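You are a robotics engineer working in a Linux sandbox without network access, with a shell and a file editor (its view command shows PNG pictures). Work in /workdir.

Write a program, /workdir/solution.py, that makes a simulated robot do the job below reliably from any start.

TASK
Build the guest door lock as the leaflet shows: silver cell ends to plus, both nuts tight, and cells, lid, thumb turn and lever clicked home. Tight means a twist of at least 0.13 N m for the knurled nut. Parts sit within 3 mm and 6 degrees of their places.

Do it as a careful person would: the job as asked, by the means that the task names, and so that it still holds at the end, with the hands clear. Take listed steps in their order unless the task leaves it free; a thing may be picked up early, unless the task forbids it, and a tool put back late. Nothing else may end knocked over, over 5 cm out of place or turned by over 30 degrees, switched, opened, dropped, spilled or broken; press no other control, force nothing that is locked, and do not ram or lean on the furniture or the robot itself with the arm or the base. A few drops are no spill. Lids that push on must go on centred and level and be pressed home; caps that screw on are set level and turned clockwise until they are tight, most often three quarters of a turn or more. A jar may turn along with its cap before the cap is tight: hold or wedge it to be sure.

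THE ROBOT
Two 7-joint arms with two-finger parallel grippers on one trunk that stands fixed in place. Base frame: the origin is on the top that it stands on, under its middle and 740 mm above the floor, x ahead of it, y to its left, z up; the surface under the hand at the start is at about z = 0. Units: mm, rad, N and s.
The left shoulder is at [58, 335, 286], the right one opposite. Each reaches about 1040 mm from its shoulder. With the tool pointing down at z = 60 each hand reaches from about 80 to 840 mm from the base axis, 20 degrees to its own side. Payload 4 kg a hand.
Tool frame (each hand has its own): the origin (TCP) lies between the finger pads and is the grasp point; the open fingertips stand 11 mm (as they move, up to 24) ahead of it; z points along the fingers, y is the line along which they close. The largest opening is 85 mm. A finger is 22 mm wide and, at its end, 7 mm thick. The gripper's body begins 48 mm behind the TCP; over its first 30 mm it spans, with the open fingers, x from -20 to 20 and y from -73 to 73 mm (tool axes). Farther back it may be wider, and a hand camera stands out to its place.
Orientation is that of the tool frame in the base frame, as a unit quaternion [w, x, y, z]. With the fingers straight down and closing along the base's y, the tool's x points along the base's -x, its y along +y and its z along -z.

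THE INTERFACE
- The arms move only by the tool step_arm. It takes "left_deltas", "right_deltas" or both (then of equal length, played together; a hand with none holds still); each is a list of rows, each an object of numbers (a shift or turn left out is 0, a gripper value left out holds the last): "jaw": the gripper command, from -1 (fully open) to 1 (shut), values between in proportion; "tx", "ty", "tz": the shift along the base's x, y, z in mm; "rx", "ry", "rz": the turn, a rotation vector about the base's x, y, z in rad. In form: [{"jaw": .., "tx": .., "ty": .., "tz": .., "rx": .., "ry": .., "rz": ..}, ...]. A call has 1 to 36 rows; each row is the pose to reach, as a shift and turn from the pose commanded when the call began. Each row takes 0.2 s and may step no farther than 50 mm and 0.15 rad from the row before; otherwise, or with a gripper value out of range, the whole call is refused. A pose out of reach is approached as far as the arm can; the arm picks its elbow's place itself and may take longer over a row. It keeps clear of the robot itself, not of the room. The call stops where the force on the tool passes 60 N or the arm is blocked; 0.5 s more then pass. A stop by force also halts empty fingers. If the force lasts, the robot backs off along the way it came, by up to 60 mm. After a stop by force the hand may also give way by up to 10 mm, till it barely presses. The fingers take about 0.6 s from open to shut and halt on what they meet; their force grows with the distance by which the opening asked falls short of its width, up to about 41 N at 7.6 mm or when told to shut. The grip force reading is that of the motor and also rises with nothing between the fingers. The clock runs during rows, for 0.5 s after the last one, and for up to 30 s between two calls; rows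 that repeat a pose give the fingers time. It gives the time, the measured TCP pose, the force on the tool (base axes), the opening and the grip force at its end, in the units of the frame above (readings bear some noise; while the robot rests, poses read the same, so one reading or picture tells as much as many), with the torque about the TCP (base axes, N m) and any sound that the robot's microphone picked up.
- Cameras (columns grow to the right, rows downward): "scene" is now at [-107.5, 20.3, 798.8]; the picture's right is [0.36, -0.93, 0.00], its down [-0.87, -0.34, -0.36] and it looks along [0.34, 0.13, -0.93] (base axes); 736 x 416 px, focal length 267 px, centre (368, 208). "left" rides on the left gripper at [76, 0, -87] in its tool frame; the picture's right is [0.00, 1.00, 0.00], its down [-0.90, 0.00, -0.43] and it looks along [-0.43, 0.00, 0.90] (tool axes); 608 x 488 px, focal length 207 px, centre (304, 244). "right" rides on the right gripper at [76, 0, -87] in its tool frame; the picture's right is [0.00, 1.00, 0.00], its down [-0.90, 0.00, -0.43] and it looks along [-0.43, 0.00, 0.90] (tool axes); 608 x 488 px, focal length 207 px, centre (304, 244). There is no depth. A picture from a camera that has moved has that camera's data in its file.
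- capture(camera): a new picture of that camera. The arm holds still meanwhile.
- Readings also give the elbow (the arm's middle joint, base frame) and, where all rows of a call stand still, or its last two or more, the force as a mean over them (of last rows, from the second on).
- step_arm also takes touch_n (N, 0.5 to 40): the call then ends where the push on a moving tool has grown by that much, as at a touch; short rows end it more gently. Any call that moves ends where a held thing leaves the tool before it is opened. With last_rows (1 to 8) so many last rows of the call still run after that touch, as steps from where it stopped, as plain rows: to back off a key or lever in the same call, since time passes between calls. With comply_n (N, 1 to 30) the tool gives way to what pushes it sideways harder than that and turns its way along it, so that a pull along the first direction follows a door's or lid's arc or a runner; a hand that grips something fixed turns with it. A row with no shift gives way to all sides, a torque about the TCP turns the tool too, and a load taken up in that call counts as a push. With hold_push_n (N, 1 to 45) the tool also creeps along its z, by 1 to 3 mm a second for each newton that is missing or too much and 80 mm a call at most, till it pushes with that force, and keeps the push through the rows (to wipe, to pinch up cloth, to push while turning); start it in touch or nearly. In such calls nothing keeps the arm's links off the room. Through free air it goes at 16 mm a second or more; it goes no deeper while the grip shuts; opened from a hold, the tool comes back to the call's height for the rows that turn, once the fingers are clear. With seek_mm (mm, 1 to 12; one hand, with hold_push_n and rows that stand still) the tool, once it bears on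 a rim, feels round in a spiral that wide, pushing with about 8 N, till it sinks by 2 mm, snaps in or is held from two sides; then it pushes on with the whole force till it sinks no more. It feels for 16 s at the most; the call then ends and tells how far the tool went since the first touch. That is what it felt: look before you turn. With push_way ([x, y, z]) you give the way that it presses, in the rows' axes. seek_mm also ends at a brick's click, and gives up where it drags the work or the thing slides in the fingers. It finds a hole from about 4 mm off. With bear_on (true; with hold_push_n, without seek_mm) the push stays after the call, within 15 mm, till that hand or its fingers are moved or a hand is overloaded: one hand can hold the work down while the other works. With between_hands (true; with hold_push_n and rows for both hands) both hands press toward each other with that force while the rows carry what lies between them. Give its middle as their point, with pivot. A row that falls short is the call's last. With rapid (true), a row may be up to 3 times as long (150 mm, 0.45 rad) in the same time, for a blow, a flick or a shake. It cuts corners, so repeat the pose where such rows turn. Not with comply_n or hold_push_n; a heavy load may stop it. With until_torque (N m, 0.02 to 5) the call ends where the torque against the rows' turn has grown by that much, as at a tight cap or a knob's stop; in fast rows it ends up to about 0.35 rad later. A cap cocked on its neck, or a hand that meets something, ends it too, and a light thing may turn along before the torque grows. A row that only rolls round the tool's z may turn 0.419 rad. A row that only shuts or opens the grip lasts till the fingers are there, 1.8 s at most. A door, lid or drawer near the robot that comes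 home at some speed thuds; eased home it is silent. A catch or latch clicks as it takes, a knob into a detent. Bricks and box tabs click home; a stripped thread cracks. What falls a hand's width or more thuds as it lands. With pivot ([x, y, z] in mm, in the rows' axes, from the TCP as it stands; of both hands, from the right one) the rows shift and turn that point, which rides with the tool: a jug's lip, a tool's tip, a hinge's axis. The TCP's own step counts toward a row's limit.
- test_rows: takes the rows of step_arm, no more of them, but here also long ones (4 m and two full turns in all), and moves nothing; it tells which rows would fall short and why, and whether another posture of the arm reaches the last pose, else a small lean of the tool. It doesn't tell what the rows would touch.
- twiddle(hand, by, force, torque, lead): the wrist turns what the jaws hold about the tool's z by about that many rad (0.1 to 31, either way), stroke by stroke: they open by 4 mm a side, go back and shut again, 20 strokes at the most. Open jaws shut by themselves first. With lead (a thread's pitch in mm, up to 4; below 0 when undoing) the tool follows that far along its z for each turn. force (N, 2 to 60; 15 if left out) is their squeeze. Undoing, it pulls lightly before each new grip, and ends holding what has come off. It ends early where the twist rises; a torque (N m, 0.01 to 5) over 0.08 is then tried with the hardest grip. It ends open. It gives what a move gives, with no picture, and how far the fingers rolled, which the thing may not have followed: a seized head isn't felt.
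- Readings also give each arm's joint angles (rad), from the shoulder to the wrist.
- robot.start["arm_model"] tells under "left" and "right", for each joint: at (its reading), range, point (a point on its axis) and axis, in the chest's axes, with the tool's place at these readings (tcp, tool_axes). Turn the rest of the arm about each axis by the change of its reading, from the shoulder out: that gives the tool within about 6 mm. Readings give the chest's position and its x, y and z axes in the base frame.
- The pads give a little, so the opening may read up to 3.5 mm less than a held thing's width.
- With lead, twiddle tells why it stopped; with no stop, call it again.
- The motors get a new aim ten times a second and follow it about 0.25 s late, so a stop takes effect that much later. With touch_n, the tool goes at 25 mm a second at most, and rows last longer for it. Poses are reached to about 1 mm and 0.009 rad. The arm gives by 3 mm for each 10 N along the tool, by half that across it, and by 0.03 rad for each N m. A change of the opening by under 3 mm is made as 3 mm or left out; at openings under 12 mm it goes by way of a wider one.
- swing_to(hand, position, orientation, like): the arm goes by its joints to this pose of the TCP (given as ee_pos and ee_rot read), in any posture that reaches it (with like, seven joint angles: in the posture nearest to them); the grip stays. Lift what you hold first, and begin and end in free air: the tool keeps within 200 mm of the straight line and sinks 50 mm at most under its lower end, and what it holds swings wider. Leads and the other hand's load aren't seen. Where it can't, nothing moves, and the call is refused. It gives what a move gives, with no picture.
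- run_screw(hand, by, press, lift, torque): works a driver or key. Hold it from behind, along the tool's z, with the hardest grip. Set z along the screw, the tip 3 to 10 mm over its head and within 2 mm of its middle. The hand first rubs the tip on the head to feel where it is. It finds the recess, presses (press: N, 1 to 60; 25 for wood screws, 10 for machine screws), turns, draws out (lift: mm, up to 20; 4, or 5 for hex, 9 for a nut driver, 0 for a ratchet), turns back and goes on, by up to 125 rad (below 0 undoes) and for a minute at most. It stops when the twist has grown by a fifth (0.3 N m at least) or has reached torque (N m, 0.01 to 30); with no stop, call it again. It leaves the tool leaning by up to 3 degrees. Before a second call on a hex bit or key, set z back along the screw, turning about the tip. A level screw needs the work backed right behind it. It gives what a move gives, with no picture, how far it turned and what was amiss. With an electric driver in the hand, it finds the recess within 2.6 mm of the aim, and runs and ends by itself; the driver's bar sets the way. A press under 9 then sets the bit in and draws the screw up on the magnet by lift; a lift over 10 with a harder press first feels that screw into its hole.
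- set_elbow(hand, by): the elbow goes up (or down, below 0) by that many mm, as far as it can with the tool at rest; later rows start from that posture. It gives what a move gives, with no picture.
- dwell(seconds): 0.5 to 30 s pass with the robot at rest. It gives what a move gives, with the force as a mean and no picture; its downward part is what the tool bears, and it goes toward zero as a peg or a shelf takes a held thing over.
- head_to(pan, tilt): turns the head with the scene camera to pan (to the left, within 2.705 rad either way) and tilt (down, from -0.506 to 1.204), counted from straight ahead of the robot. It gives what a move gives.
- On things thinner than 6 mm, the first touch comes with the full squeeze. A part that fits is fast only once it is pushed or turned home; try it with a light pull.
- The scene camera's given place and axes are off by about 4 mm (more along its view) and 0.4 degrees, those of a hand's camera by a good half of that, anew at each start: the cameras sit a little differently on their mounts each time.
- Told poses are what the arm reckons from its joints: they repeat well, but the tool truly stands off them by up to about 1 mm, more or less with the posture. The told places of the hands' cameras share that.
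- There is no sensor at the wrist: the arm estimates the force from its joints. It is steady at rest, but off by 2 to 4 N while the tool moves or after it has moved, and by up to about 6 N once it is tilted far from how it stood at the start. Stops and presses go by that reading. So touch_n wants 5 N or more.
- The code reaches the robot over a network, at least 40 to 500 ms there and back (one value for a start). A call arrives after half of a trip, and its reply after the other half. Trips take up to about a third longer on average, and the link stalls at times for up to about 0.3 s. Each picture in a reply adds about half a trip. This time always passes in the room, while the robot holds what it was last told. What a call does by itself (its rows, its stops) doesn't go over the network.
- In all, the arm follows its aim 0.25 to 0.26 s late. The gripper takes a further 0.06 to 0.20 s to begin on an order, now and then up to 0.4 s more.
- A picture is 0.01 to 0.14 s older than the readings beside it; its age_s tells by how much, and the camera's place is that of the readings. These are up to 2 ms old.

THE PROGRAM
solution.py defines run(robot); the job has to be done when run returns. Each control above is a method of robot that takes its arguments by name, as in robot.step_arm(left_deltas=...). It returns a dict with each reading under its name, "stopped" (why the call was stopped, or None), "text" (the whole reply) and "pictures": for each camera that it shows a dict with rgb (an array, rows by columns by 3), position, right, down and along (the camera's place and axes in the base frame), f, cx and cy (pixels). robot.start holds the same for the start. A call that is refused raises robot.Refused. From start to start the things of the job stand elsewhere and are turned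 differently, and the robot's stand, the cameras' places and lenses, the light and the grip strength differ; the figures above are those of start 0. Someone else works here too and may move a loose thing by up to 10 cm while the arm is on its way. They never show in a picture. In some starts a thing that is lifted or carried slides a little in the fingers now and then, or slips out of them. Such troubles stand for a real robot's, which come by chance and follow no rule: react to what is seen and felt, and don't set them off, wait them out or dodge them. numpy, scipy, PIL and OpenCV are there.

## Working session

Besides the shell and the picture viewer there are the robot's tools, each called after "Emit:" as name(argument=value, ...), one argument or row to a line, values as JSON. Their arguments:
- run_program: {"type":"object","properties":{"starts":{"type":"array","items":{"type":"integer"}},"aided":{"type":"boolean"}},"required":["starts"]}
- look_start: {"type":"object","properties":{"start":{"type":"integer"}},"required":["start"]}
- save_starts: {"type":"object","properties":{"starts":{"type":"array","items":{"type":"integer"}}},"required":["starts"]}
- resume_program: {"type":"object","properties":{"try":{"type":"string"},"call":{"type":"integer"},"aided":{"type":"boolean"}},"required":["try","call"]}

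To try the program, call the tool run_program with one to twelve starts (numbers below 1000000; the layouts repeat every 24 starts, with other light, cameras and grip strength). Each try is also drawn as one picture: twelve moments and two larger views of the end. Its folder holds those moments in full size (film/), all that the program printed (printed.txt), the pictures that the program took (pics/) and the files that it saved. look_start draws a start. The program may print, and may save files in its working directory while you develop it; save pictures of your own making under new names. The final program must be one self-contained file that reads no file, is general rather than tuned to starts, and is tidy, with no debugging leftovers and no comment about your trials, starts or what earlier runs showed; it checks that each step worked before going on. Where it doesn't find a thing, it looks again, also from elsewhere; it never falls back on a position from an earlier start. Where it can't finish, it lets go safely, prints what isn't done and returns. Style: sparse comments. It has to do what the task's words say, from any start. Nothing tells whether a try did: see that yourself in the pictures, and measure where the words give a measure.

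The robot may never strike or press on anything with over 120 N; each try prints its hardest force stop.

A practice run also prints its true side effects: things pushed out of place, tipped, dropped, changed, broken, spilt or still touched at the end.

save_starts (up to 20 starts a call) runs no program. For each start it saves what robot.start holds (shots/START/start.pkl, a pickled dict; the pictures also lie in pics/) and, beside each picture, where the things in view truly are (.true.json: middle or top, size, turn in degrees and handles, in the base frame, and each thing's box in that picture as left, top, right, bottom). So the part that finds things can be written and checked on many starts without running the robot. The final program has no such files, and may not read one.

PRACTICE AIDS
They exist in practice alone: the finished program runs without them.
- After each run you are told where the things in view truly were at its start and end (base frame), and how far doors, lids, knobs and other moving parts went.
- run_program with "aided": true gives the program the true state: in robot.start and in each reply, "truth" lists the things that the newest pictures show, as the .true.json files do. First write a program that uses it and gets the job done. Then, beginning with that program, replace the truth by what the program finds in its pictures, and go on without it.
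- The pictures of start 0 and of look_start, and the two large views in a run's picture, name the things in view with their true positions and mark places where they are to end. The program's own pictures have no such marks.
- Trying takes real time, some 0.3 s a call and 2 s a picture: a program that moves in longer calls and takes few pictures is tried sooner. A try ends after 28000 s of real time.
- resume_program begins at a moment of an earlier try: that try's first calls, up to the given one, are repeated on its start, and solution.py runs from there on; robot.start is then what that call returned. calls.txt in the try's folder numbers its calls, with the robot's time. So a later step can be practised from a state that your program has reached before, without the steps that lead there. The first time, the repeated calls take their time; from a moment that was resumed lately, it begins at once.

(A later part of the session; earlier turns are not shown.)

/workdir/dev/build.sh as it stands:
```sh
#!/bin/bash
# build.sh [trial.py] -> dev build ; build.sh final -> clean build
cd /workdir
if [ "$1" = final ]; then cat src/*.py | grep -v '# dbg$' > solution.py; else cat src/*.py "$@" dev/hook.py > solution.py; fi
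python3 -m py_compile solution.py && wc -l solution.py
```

```bash
cd /workdir; cat src/p_job.py dev/hook.py dev/t3.py
```

```text
# ---------------------------------------------------------------- the job

# Where a part goes in the door's frame; how far over that it is clear of the lock, and how far when it has gone in.
Step = namedtuple('Step', 'kind seat clear entered')
HOLDER_X, CELL_DROP = 90.1, 6.4
STEPS = [
    Step('cassette', shift(SPINDLE_X, 0, PLATE), 8, 2.4),
    Step('board', shift(-20.4, 0, 68), 9, 2.4),
    Step('spindle', shift(SPINDLE_X, 0, 44), 38, 6),
    Step('tailpiece', shift(TAILPIECE_X, 0, 44), 24, 6),
    Step('holder', shift(HOLDER_X, 0, PLATE), 8, 2.2),
    *[Step('cell', shift(HOLDER_X + 2.5 + x, y, PLATE + 3.8), 15, CELL_DROP + 1.2)
      for x in (-27.2, 27.2) for y in (11, -11)],
    Step('cover', shift(-63.1, 0, TOP), 58, 3),
    *[Step('nut', shift(x, 0, COVER_TOP), 13, 7) for x in STUD_XS],
    Step('lid', shift(92, 0, TOP), 31, 3),
    Step('thumb turn', shift(TAILPIECE_X, 0, COVER_TOP), 18, 6),
    Step('lever', shift(SPINDLE_X, 0, COVER_TOP), 32, 8),
]
CLICKING = ('cell', 'lid', 'thumb turn', 'lever')
POCKETED = ('cassette', 'board', 'holder', 'cover')
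NUT_TORQUE, NUT_TURN = 0.2, 38.0
RINGS = [apply(turn(z=2 * pi * k / count), radius * X) for radius, count in ((1.3, 6), (2.6, 9)) for k in range(count)]


class Handler(Lookout):
    """Takes parts up, passes them on and lays them down."""

    def take(self, part, way):
        """Tells whether it has the part. It leaves it if a last picture shows that things lie otherwise."""
        arm, part.pose = way.arm, way.part
        self.go_over(arm, way.tool)
        above = raised(way.tool, max(part.skin[:, 2].max() + 30, 80) - tips(way.tool, 85)[2, 3])
        while above[2, 3] < TRAVEL_Z - 20 and self.crowding(above, 85) > 1:
            above = raised(above, 20)
        unstopped(arm.move(above, opening=85, rest=2))
        if not self.confirm(part, arm.look()):
            return False
        tool = part.pose @ way.grip.tool
        if self.crowding(tool, way.opening, part) == np.inf:
            return False
        unstopped(arm.move(raised(tool, above[2, 3] - tool[2, 3]), opening=way.opening, rest=3))
        arm.move(tool, step=5, touch_n=9)
        if arm.tool[2, 3] - tool[2, 3] > 1.5:
            arm.move(tool, step=3, touch_n=9)
        trace('  at', untwist(inv(tool) @ arm.tool))  # dbg
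        if arm.tool[2, 3] - tool[2, 3] > 2.5:
            raise Lost(part, 'the fingers met something')
        self.grasp(part, way)
        return True

    def grasp(self, part, way):
        arm, grip = way.arm, way.grip
        arm.set_jaws(0)
        if not max(2, grip.width - 4.5) < arm.opening < grip.width + 2.5:
            trace('  width', arm.opening, grip.width)  # dbg
            arm.set_jaws(way.opening)
            raise Lost(part, 'the fingers missed it')
        off = untwist(inv(arm.tool) @ part.pose @ grip.tool) * [1, 0, 1, 0, 1, 0]
        arm.load, arm.hold = part, twist(off) @ inv(grip.tool)

    def check_hold(self, arm, view):
        """Finds where the load sits between the fingers. Tells how far that is from where it was taken to be."""
        part, hand = arm.load, view.hand.pose
        part.pose, frame = hand @ arm.hold, tips(hand, arm.opening) @ shift(z=-5)
        frame = frame @ turn(y=np.arctan2(-frame[2, 0], -frame[2, 2]))
        sideways = 6 * (part.kind in (*POCKETED, 'lid', 'lever'))
        support = refit(part, [view], self.things(part), frame, (0.9, 0.4, 0.6), (0.01, 0.006, 0.01),
                        (sideways, 0, 10, 0, 0.08, 0), np.linspace(-0.48, 0.48, 7))
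        change = untwist(inv(frame) @ part.pose @ inv(hand @ arm.hold) @ frame)
        trace('  in hand', change * [1, 1, 1, 57, 57, 57], part.dbg, SPY.off(part))  # dbg
        if support < 0.25:
            raise Trouble('it does not sit in the fingers as it should')
        arm.hold = inv(hand) @ part.pose
        return norm(change * [1, 1, 1, 30, 30, 0])

    def hand_over(self, part, first, air, second):
        giver, taker = first.arm, second.arm
        self.carry(giver, air @ inv(giver.hold))
        self.check_hold(giver, giver.look())
        second = second._replace(opening=min(85, second.grip.width + 20))
        back = part.pose @ second.grip.tool @ shift(z=-70)
        taker.swing(back, taker.joints_for(back))
        unstopped(taker.move(back @ shift(z=30), opening=second.opening, rest=3))
        view = taker.look()
        sweep(part, [view], [], view.pose @ shift(*apply(inv(view.pose), part.middle)), (7, 7, 0, 0, 0, 0.08))
        fit([part], [view], [], [play(part, shift(*part.middle), 2.0, 0.03)])
        trace('  seen by taker', edge_support(part, [view], []), untwist(inv(air) @ part.pose), SPY.off(part))  # dbg
        tool = part.pose @ second.grip.tool
        try:
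            unstopped(taker.move(tool @ shift(z=-35), step=10))
            taker.move(tool, step=4, touch_n=9)
            if norm((taker.tool - tool)[:3, 3]) > 4:
                raise Trouble('the other hand did not get to it')
            self.grasp(part, second)
        except Trouble:
            taker.move(back, step=10)
            raise
        giver.load = None
        giver.set_jaws(min(85, first.grip.width + 20))
        unstopped(giver.move(giver.tool @ shift(z=-90), step=20))

    def lay_down(self, arm, pose):
        part, tool = arm.load, pose @ inv(arm.hold)
        self.carry(arm, raised(tool, 25))
        arm.lower(tool, 6)
        arm.let_go(min(85, arm.opening + 8))
        part.pose = settled(part.kind, pose)

    def put_aside(self, arm):
        """Sets the load down on a clear spot, as it hangs in the fingers."""
        part, places = arm.load, []
        arm.move(raised(arm.tool, 60), step=5, touch_n=20)
        for (x, y), yaw in itertools.product(self.free_spots(part), np.linspace(-pi, pi, 8, False)):
            pose = turn(z=yaw) @ DOWN @ turn(y=0.4 * (part.kind in PINS)) @ arm.hold
            points = apply(pose, part.shape.skin)
            pose = shift(x - points[:, 0].mean(), y - points[:, 1].mean(), -points[:, 2].min()) @ pose
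            joints, cost = arm.posture(pose @ inv(arm.hold))
            if joints is not None:
                places.append((cost + norm(joints - arm.joints) + 9 * (not self.has_room(part, pose)), pose))
        self.lay_down(arm, min(places, key=lambda place: place[0])[1])
        return part


class Job(Handler):
    def plan(self, step):
        """The next part, and the best of three ways with it: straight to its seat, to a better spot, or from hand to hand."""
        grips, cell, plans = GRIPS[step.kind], step.kind == 'cell', []
        seat = raised(self.door.pose @ step.seat, CELL_DROP * cell)
        for part in self.hunt(step.kind):
            source = Station(self, part, part.pose, (14, 7))
            target = Station(self, part, seat, (4 if cell else 5,), 0.1 if part.kind == 'nut' else 0.9)
            cost, ways = min(best_ways(self.arms, grips, source, target), default=(np.inf, None))
            plans.append((cost - 4 * (part.middle[2] > TOP), 'direct', ways, source, target))
        for *_, source, target in plans[:] if min(plan[0] for plan in plans) > 7 else []:
            cost, ways = plan_detour(self, grips, source, target)
            plans.append((cost + 2, 'detour', ways, source, target))
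            if source.part.shape.radius > 24 and min(plan[0] for plan in plans) > 12:
                cost, ways = plan_handover(self.arms, grips, source, target)
                plans.append((cost + 3, 'handover', ways, source, target))
        cost, how, ways, source, _ = min(plans, key=lambda plan: plan[0])
        if ways is None:
            self.bad_tools.clear()
            raise Lost(source.part, 'there is no way to take it')
        trace('plan', step.kind, how, ways[0].arm.side, '%.1f' % cost, 'lean %.2f %.2f' % (lean(ways[0].tool), lean(ways[-1].tool)), ways[0].opening, ways[0].tool[:3, 3], ways[-1].tool[:3, 3], SPY.off(source.part))  # dbg
        return source.part, how, ways

    @contextlib.contextmanager
    def trying(self, way):
        """A way that leads to trouble is not chosen again, unless the part merely got lost."""
        try:
            yield
        except Trouble as trouble:
            if not isinstance(trouble, Lost) or 'fingers' in str(trouble):
                self.bad_tools.append((way.arm, way.tool))
            raise

    def attempt(self, step):
        """Tells whether the part is now fitted."""
        part, how, ways = self.plan(step)
        first, last = ways[0], ways[-1]
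        with self.trying(first):
            if not self.take(part, first):
                return False
        with self.trying(last):
            if how == 'detour':
                self.lay_down(last.arm, last.part)
                return False
            if how == 'handover':
                self.hand_over(part, *ways)
            arm, seat = last.arm, raised(last.part, -CELL_DROP * (part.kind == 'cell'))
            self.carry(arm, raised(seat, step.clear + 10) @ inv(arm.hold))
            fast = False
            with contextlib.suppress(Lost):  # What slips out here may well fall into its place.
                fast = self.insert(step, arm, seat)
                arm.let_go(last.opening)
            self.secure(part, arm, seat, fast)
        self.loose.remove(part)
        self.fitted.append(part)
        return True

    def sight(self, arm):
        """A picture over the door. The hand's pose in it is put right by the door."""
        view = arm.look()
        fit([self.door], [view], self.things(self.door), [play(view.hand, view.hand.pose, 1.0, 0.002)])
        return view

    def line_up(self, step, arm, seat):
        """Brings the load just over its seat. Returns the tool's pose that seats it."""
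        for _ in range(3):
            view = self.sight(arm)
            change = self.check_hold(arm, view)
            tool = arm.tool @ inv(view.hand.pose) @ seat @ inv(arm.hold)
            if self.crowding(raised(tool, step.entered + 1), arm.opening, arm.load) == np.inf:
                raise Trouble('it has slid too far in the fingers')
            if change < 3:
                break
            unstopped(arm.move(raised(tool, step.clear + 10), step=10, rest=2))
        past_cover = shift(*2 * (step.kind == 'lid') * self.door.pose[:3, 0])
        arm.reach(past_cover @ raised(tool, step.clear), 5)
        if step.kind == 'lid':
            arm.move(past_cover @ raised(tool, 16), raised(tool, 12), step=3, touch_n=8)
        return tool

    def insert(self, step, arm, seat):
        """Puts the load into its seat. Tells whether it has clicked home or is screwed tight."""
        for _ in range(2):
            tool = self.line_up(step, arm, seat)
            arm.heard = ''
            height = self.feel_in(step, arm, tool)
            if height < step.entered + 1.2:
                if step.kind != 'nut':
                    return arm.clicked and height < 3
                if height > 2 and self.tighten(arm):
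                    return True
            trace('  again')  # dbg
            arm.move(raised(arm.tool, tool[2, 3] + step.clear + 10 - arm.tool[2, 3]), step=5, touch_n=20, rest=2)
        raise Trouble('it does not go in')

    def feel_in(self, step, arm, tool):
        """Lowers the load, and feels round where it may bear on a rim. Tells how far over its seat it ends."""
        if step.kind == 'cell':
            arm.move(raised(tool, CELL_DROP), step=3, touch_n=7)
            trace('  cell', arm.tool[:3, 3] - tool[:3, 3])  # dbg
            return arm.tool[2, 3] - tool[2, 3]
        height = arm.lower(tool, 7)
        heights = [height]  # dbg
        if step.kind in POCKETED:
            arm.seek()
        height = arm.lower(tool, 12)
        for aside in RINGS:
            heights.append(height)  # dbg
            if height < step.entered:
                break
            arm.move(raised(arm.tool, 3), shift(*aside) @ raised(tool, height + 3), step=3)
            height = arm.lower(tool, 10)
        trace('  heights', np.array(heights), (arm.tool - tool)[:2, 3], arm.read('contact_force'))  # dbg
        return height

    def tighten(self, arm):
        """Screws the nut down. If it binds early or does not catch, it is taken off again."""
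        nut, arm.load = arm.load, None
        stopped, turned = arm.screw(1.5 * NUT_TURN, NUT_TORQUE)
        trace('  nut', stopped, turned)  # dbg
        if 'torque asked for' in stopped and turned > 0.6 * NUT_TURN:
            return True
        if arm.opening > 10:
            arm.screw(-1.5 * NUT_TURN, 1.5 * NUT_TORQUE)
        if not 10 < arm.opening < 21:
            arm.let_go(30)
            raise Lost(nut, 'the nut did not go on')
        arm.load = nut
        return False

    def inspect(self, part, arm, seat, height):
        """Fits a part that was left that far over its seat to two pictures. Returns its twist from the seat."""
        clear = max(135, apply(seat, part.shape.high)[2] + 30)
        above = raised(arm.tool, clear - tips(arm.tool, 85)[2, 3])
        unstopped(arm.move(above, step=20))
        asides = [shift(*step * above[:3, axis] * [1, 1, 0]) @ above for axis, step in ((0, -70), (1, 60), (1, -60))]
        views = []
        for tool in above, min(asides, key=lambda tool: min(99, arm.posture(tool)[1]) // 1.5):
            unstopped(arm.move(tool, step=25, opening=85, rest=3))
            views.append(self.sight(arm))
        part.pose, centre = raised(seat, height), shift(*part.shape.middle)
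        support = refit(part, views, self.things(part), shift(*part.middle), (2, 2, 0.5 if part.kind in PINS else 1.5),
                        0.04, (4, 4, 8, 0, 0, 0))
        off = untwist(inv(seat @ centre) @ part.pose @ centre)
        trace('  seated', off * [1, 1, 1, 57, 57, 57], 'support %.2f' % support, SPY.off(Thing(part.kind, seat)))  # dbg
        if support < 0.27:
            raise Lost(part, 'it is not at its seat')
        return off * [1, 1, 1, part.kind != 'cell', 1, part.kind != 'nut']

    def poke(self, part, arm, seat):
        """Pushes a part home with the shut fingertips. Tells whether it clicked."""
        points = apply(arm.tool, gripper(0.0).skin)
        tip = points[points[:, 2] < points[:, 2].min() + 1].mean(0)
        tool = shift(*apply(seat, part.shape.high * UP) - tip) @ arm.tool
        unstopped(arm.move(raised(tool, arm.tool[2, 3] - tool[2, 3]), opening=0, rest=3))
        arm.reach(raised(tool, 14), 15)
        arm.heard = ''
        clicked = arm.click(tool)
        unstopped(arm.move(raised(arm.tool, 20), step=10))
        return clicked

    def secure(self, part, arm, seat, fast):
        """Checks a part that was left at its seat, and clicks it home where that is still to do."""
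        if not fast and part.kind != 'nut':
            off = self.inspect(part, arm, seat, {'cell': CELL_DROP, 'lever': 3}.get(part.kind, 0))
            if part.kind in CLICKING:
                fast = norm(off[:2]) < 3.5 and norm(off[3:]) < 0.15 and self.poke(part, arm, seat)
            else:
                fast = norm(off[:2]) < 2.8 and off[2] < 2.6 and norm(off[3:]) < radians(5.5)
        if not fast:
            raise Lost(part, 'it does not sit right')
        part.pose = seat

    def do(self, step):
        self.bad_tools.clear()
        lost = None
        for _ in range(14):
            try:
                self.recover(lost)
                lost = None
                if self.attempt(step):
                    return
            except Trouble as trouble:
                print(f'{step.kind}: {trouble}')
                lost = getattr(trouble, 'part', lost)
        raise Trouble(f'the {step.kind} could not be fitted')

    def recover(self, lost):
        """Empties the hands, and looks for what is lost."""
        for arm in self.arms:
            if arm.load:
                lost = self.put_aside(arm)
        if lost:
            self.forget(lost)
            self.look_round(lost.middle)

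    def stand_clear(self):
        for arm in sorted(self.arms, key=lambda arm: arm.parked):
            for _ in range(3):
                with contextlib.suppress(Trouble):
                    if arm.load:
                        self.put_aside(arm)
                    arm.park()


def run(robot):
    job = Job(robot)
    globals()['JOB'] = job  # dbg
    try:
        job.survey()
        for step in STEPS:
            globals()['TAG'] = step.kind  # dbg
            job.do(step)
        print('The lock is built.')
    except Trouble as trouble:
        print(f'Stopped: {trouble}. Not fitted:', ', '.join(step.kind for step in STEPS[len(job.fitted):]))
    finally:
        job.stand_clear()


import pickle as _pk, time as _tm, traceback as _tb
Lookout.log=type('L',(),{'append':lambda s,x:0})()
NAMES={'spring cassette':'cassette','lock circuit board':'board','square spindle':'spindle','brass tailpiece':'tailpiece','cell holder':'holder','lock cover':'cover','lock cell':'cell','knurled nut':'nut','battery lid':'lid','thumb turn':'thumb turn','door lever':'lever','lever rest':'rest','cell rest':'rest','spindle block':'block'}
def _snap():
    j=globals().get('JOB')
    if not j or not j.door: return None
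    ls=lambda T:[(t.kind,t.pose) for t in T]
    return dict(door=j.door.pose,fitted=ls(j.fitted),loose=ls(j.loose),missing=ls(j.missing),clutter=j.clutter.astype('f2'),fixtures=j.fixtures,
        arms=[(a.camera.pose,j.loose.index(a.load) if a.load in j.loose else None,a.hold,a.parked) for a in j.arms])
class _Spy:
    def __init__(s, robot):
        s._r=robot; s.start=robot.start; s.Refused=robot.Refused; s.log=[]; s.last=robot.start; s.n=0; s.truth=robot.start.get('truth'); s.f=open('trace.txt','w'); s.t0=_tm.time()
    def off(s,part):
        c=[t for t in s.truth or [] if NAMES.get(t['name'])==part.kind]
        if not c: return ''
        t=min(c,key=lambda t:norm(part.middle-t['centre']))
        return f"TRUE{np.round(t['centre']-part.middle,1)} yaw{t['yaw']} tilt{t['tilt']} z{t['foot_top_z']}"
    def __getattr__(s,name):
        def f(**k):
            try: r=getattr(s._r,name)(**k)
            except s.Refused as e:
                s.f.write(f'   REFUSED {name} {e}\n'); raise
            s.n+=1
            if r.get('truth') is not None: s.truth=r['truth']
            if name=='capture':
                c=k['camera']; s.log.append(dict(n=s.n,h=c,pic=r['pictures'][c],last={a:b for a,b in s.last.items() if a not in('pictures','text','arm_model')},truth=r.get('truth'),tag=globals().get('TAG'),job=_snap()))
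                s.f.write(f'{s.n} capture {c} #{len(s.log)-1}\n')
            elif name=='test_rows': s.f.write(f"{s.n} test {r['text'][:150]}\n")
            else:
                s.last=r; h=k.get('hand') or ('left' if 'left_deltas' in k else 'right')
                known=('time','left_','right_','chest','head pan','left joints','right joints')
                extra=' | '.join(l for l in r['text'].split('\n') if not l.startswith(known))
                o={a:b for a,b in k.items() if not a.endswith('deltas') and a not in('hand','like','orientation','position')}
                s.f.write(f"{s.n} t{r['time']} {name[:5]} {h[0]} {o or ''} p{r[h+'_ee_pos']} F{r[h+'_contact_force']} w{r[h+'_opening']} g{r[h+'_finger_force']} ey{r[h+'_elbow'][1]} {extra.replace('the force on the tool changed by as much as was asked','TOUCH').split('; the commanded')[0][:330]}\n")
            s.f.flush()
            return r
        return f
_print=print
def print(*a):
    (_print if str(a[0]).startswith(('The lock','Stopped')) else len)(' '.join(map(str,a))[:90]); SPY.f.write('## '+' '.join(map(str,a))+'\n')
def trace(*a): SPY.f.write('## '+' '.join(map(str,a))+'\n')
_run=run
def run(robot):
    global SPY
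    SPY=_Spy(robot); np.set_printoptions(precision=2,suppress=True,linewidth=170)
    try: globals().get('trial',_run)(SPY)
    finally:
        _pk.dump(dict(log=SPY.log,start=robot.start,extra=globals().get('EXTRA')),open('log.pkl','wb'))
        _print('real %.0f s, cpu %.0f s'%(_tm.time()-SPY.t0,_tm.process_time()))

def trial(robot):
    job = Job(robot); globals()['JOB']=job
    y=None
    try:
        job.survey()
        S={s.kind:s for s in STEPS}; nuts=[s for s in STEPS if s.kind=='nut']
        y=job.door.pose[1,3]
        if y<-190:
            job.do(S['cover'])
            keep=job.arms[0].posture; 
            _t=Job.tighten
            def tighten(self,arm):
                r=_t(self,arm)
                if not hasattr(self,'undone'):
                    self.undone=1
                    trace('UNDO',arm.screw(-60,0.3),arm.opening)
                    if arm.opening<21:
                        arm.load=[t for t in self.loose if t.kind=='nut' and t.middle[2]>60][0]; return False
                return r
            Job.tighten=tighten
            for s in nuts[::-1]: globals()['TAG']='nut'; job.do(s)
        else:
            for k in ('cassette','spindle','tailpiece','holder','cover','thumb turn','lever'): globals()['TAG']=k; job.do(S[k])
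        print('The lock is built.')
    except Trouble as t: print('Stopped',t)
    finally: job.stand_clear()
```

```bash
cd /workdir; grep -h "twidd" runs/020_start*/trace.txt | cut -c1-420 | head -20; ls runs/020_start72; cat dev/plans.py
```

```text
357 t770.0 twidd r {'by': 30, 'force': 20, 'torque': 0.2, 'lead': np.float64(0.8)} p[295.0, 189.2, 117.6] F[-0.1, -0.4, -0.3] w28.0 g0.0 ey-21.9 fingers rolled: 14.137 | strokes: 6
358 t840.3 twidd r {'by': 30, 'force': 20, 'torque': 0.2, 'lead': np.float64(0.8)} p[295.5, 189.8, 115.8] F[-1.4, -0.3, -0.6] w28.0 g0.1 ey-19.9 fingers rolled: 15.708 | strokes: 6
359 t891.6 twidd r {'by': 30, 'force': 20, 'torque': 0.2, 'lead': np.float64(0.8)} p[296.1, 189.7, 114.9] F[-1.0, 0.5, 0.8] w26.0 g0.1 ey-61.2 fingers rolled: 8.098 | strokes: 5 | stopped: the twist at the wrist rose to the torque asked for
381 t989.3 twidd r {'by': 30, 'force': 20, 'torque': 0.2, 'lead': np.float64(0.8)} p[294.9, 33.5, 119.0] F[-1.2, -0.5, 2.0] w26.0 g0.0 ey-34.1 fingers rolled: 14.312 | strokes: 6
382 t1060.2 twidd r {'by': 30, 'force': 20, 'torque': 0.2, 'lead': np.float64(0.8)} p[295.4, 33.5, 118.1] F[-0.7, 0.3, -1.0] w26.0 g0.0 ey-36.0 fingers rolled: 15.708 | strokes: 6
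383 t1111.5 twidd r {'by': 30, 'force': 20, 'torque': 0.2, 'lead': np.float64(0.8)} p[295.4, 33.3, 117.6] F[-0.9, 0.1, -1.4] w26.0 g0.1 ey-117.1 fingers rolled: 8.098 | strokes: 5 | stopped: the twist at the wrist rose to the torque asked for
413 t1027.4 twidd r {'by': 30, 'force': 20, 'torque': 0.2, 'lead': np.float64(0.8)} p[294.8, 89.9, 115.3] F[0.2, 0.0, 0.7] w27.5 g0.0 ey-55.1 fingers rolled: 17.104 | strokes: 6
414 t1097.7 twidd r {'by': 30, 'force': 20, 'torque': 0.2, 'lead': np.float64(0.8)} p[295.1, 89.7, 114.7] F[1.8, -1.3, 0.3] w26.8 g0.0 ey-58.0 fingers rolled: 15.708 | strokes: 6
415 t1135.2 twidd r {'by': 30, 'force': 20, 'torque': 0.2, 'lead': np.float64(0.8)} p[295.6, 89.6, 115.0] F[0.2, -1.3, -1.4] w25.5 g0.0 ey-113.0 fingers rolled: 4.957 | strokes: 4 | stopped: the twist at the wrist rose to the torque asked for
449 t1287.7 twidd l {'by': 30, 'force': 20, 'torque': 0.2, 'lead': np.float64(0.8)} p[295.0, -65.5, 117.3] F[0.1, -0.5, 1.0] w25.5 g0.0 ey212.1 fingers rolled: 17.802 | strokes: 6
450 t1358.6 twidd l {'by': 30, 'force': 20, 'torque': 0.2, 'lead': np.float64(0.8)} p[295.0, -65.8, 114.6] F[0.4, 2.9, 1.0] w25.5 g0.1 ey213.0 fingers rolled: 15.708 | strokes: 6
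451 t1396.0 twidd l {'by': 30, 'force': 20, 'torque': 0.2, 'lead': np.float64(0.8)} p[295.5, -65.0, 114.2] F[0.2, 1.4, -0.6] w25.5 g0.1 ey174.9 fingers rolled: 4.503 | strokes: 4 | stopped: the twist at the wrist rose to the torque asked for
336 t779.0 twidd r {'by': 30, 'force': 20, 'torque': 0.2, 'lead': np.float64(0.8)} p[295.5, -210.5, 117.7] F[-0.7, -2.1, 1.4] w25.8 g0.1 ey-26.0 fingers rolled: 17.977 | strokes: 6
337 t838.9 twidd r {'by': 30, 'force': 20, 'torque': 0.2, 'lead': np.float64(0.8)} p[295.6, -211.0, 116.3] F[0.4, -0.8, 0.4] w25.8 g0.1 ey30.9 fingers rolled: 12.741 | strokes: 5
338 t889.3 twidd r {'by': 30, 'force': 20, 'torque': 0.2, 'lead': np.float64(0.8)} p[295.3, -210.5, 116.2] F[-0.5, -1.9, 1.4] w25.8 g0.1 ey-172.1 fingers rolled: 7.208 | strokes: 5 | stopped: the twist at the wrist rose to the torque asked for
360 t996.7 twidd r {'by': 30, 'force': 20, 'torque': 0.2, 'lead': np.float64(0.8)} p[295.1, -365.4, 116.6] F[0.0, -2.0, 1.8] w25.8 g0.1 ey-55.0 fingers rolled: 16.232 | strokes: 6
361 t1067.0 twidd r {'by': 30, 'force': 20, 'torque': 0.2, 'lead': np.float64(0.8)} p[295.1, -366.4, 115.4] F[-0.6, -2.9, 2.1] w25.8 g0.1 ey-63.1 fingers rolled: 15.708 | strokes: 6
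362 t1106.8 twidd r {'by': 30, 'force': 20, 'torque': 0.2, 'lead': np.float64(0.8)} p[295.4, -366.6, 114.9] F[-0.6, -2.8, 2.2] w25.8 g0.0 ey-86.9 fingers rolled: 5.864 | strokes: 4 | stopped: the twist at the wrist rose to the torque asked for
357 t762.7 twidd r {'by': 30, 'force': 20, 'torque': 0.2, 'lead': np.float64(0.8)} p[295.2, 90.2, 116.7] F[-0.2, 0.4, 0.2] w27.9 g0.1 ey-39.1 fingers rolled: 16.755 | strokes: 6
358 t833.1 twidd r {'by': 30, 'force': 20, 'torque': 0.2, 'lead': np.float64(0.8)} p[294.4, 89.6, 114.6] F[0.0, 0.1, -0.9] w27.6 g0.1 ey-37.8 fingers rolled: 15.708 | strokes: 6
calls.txt
film
film.png
log.pkl
pics
printed.txt
solution.py
trace.txt
from det import *
import time
run=sys.argv[1]; b,V=surveyed(run); b.loose=true_things(run,b,V); b.reading=pickle.load(open(f'/workdir/runs/{run}/log.pkl','rb'))['start']
b.missing=[]
S={s.kind:s for s in STEPS}
def tryplan(kind,up=None,yaw=0):
    p=[t for t in b.loose if t.kind==kind][0]; b.loose=[t for t in b.loose if t.kind!=kind or t is p]
    if up is not None: p.pose=flat(*b.free_spots(p)[0],0,yaw)@lying(kind,up)
    print(kind,up)
    for _ in range(4):
        t=time.time()
        try: part,how,ways=b.plan(S[kind])
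        except Trouble as e: print('   ',e); return
        print('    %.1fs'%(time.time()-t),ways[0].grip.width,ways[-1].grip.width,np.round(tips(ways[0].grip.tool,ways[0].grip.width)[:3,3]),np.round(tips(ways[-1].grip.tool,ways[-1].grip.width)[:3,3]))
        if how!='detour': return
        p.pose=settled(kind,ways[-1].part); print('    up now',p.pose[2,:3])
tryplan('lever')
for up in RESTS['lever'][1:]: tryplan('lever',up,1)
for k in ('nut','thumb turn','spindle','tailpiece','board','cassette'):
    for up in RESTS[k][k not in PINS:]: tryplan(k,up,1)
```

```bash
cd /workdir; dev/build.sh dev/t3.py
```

```text
2040 solution.py
```

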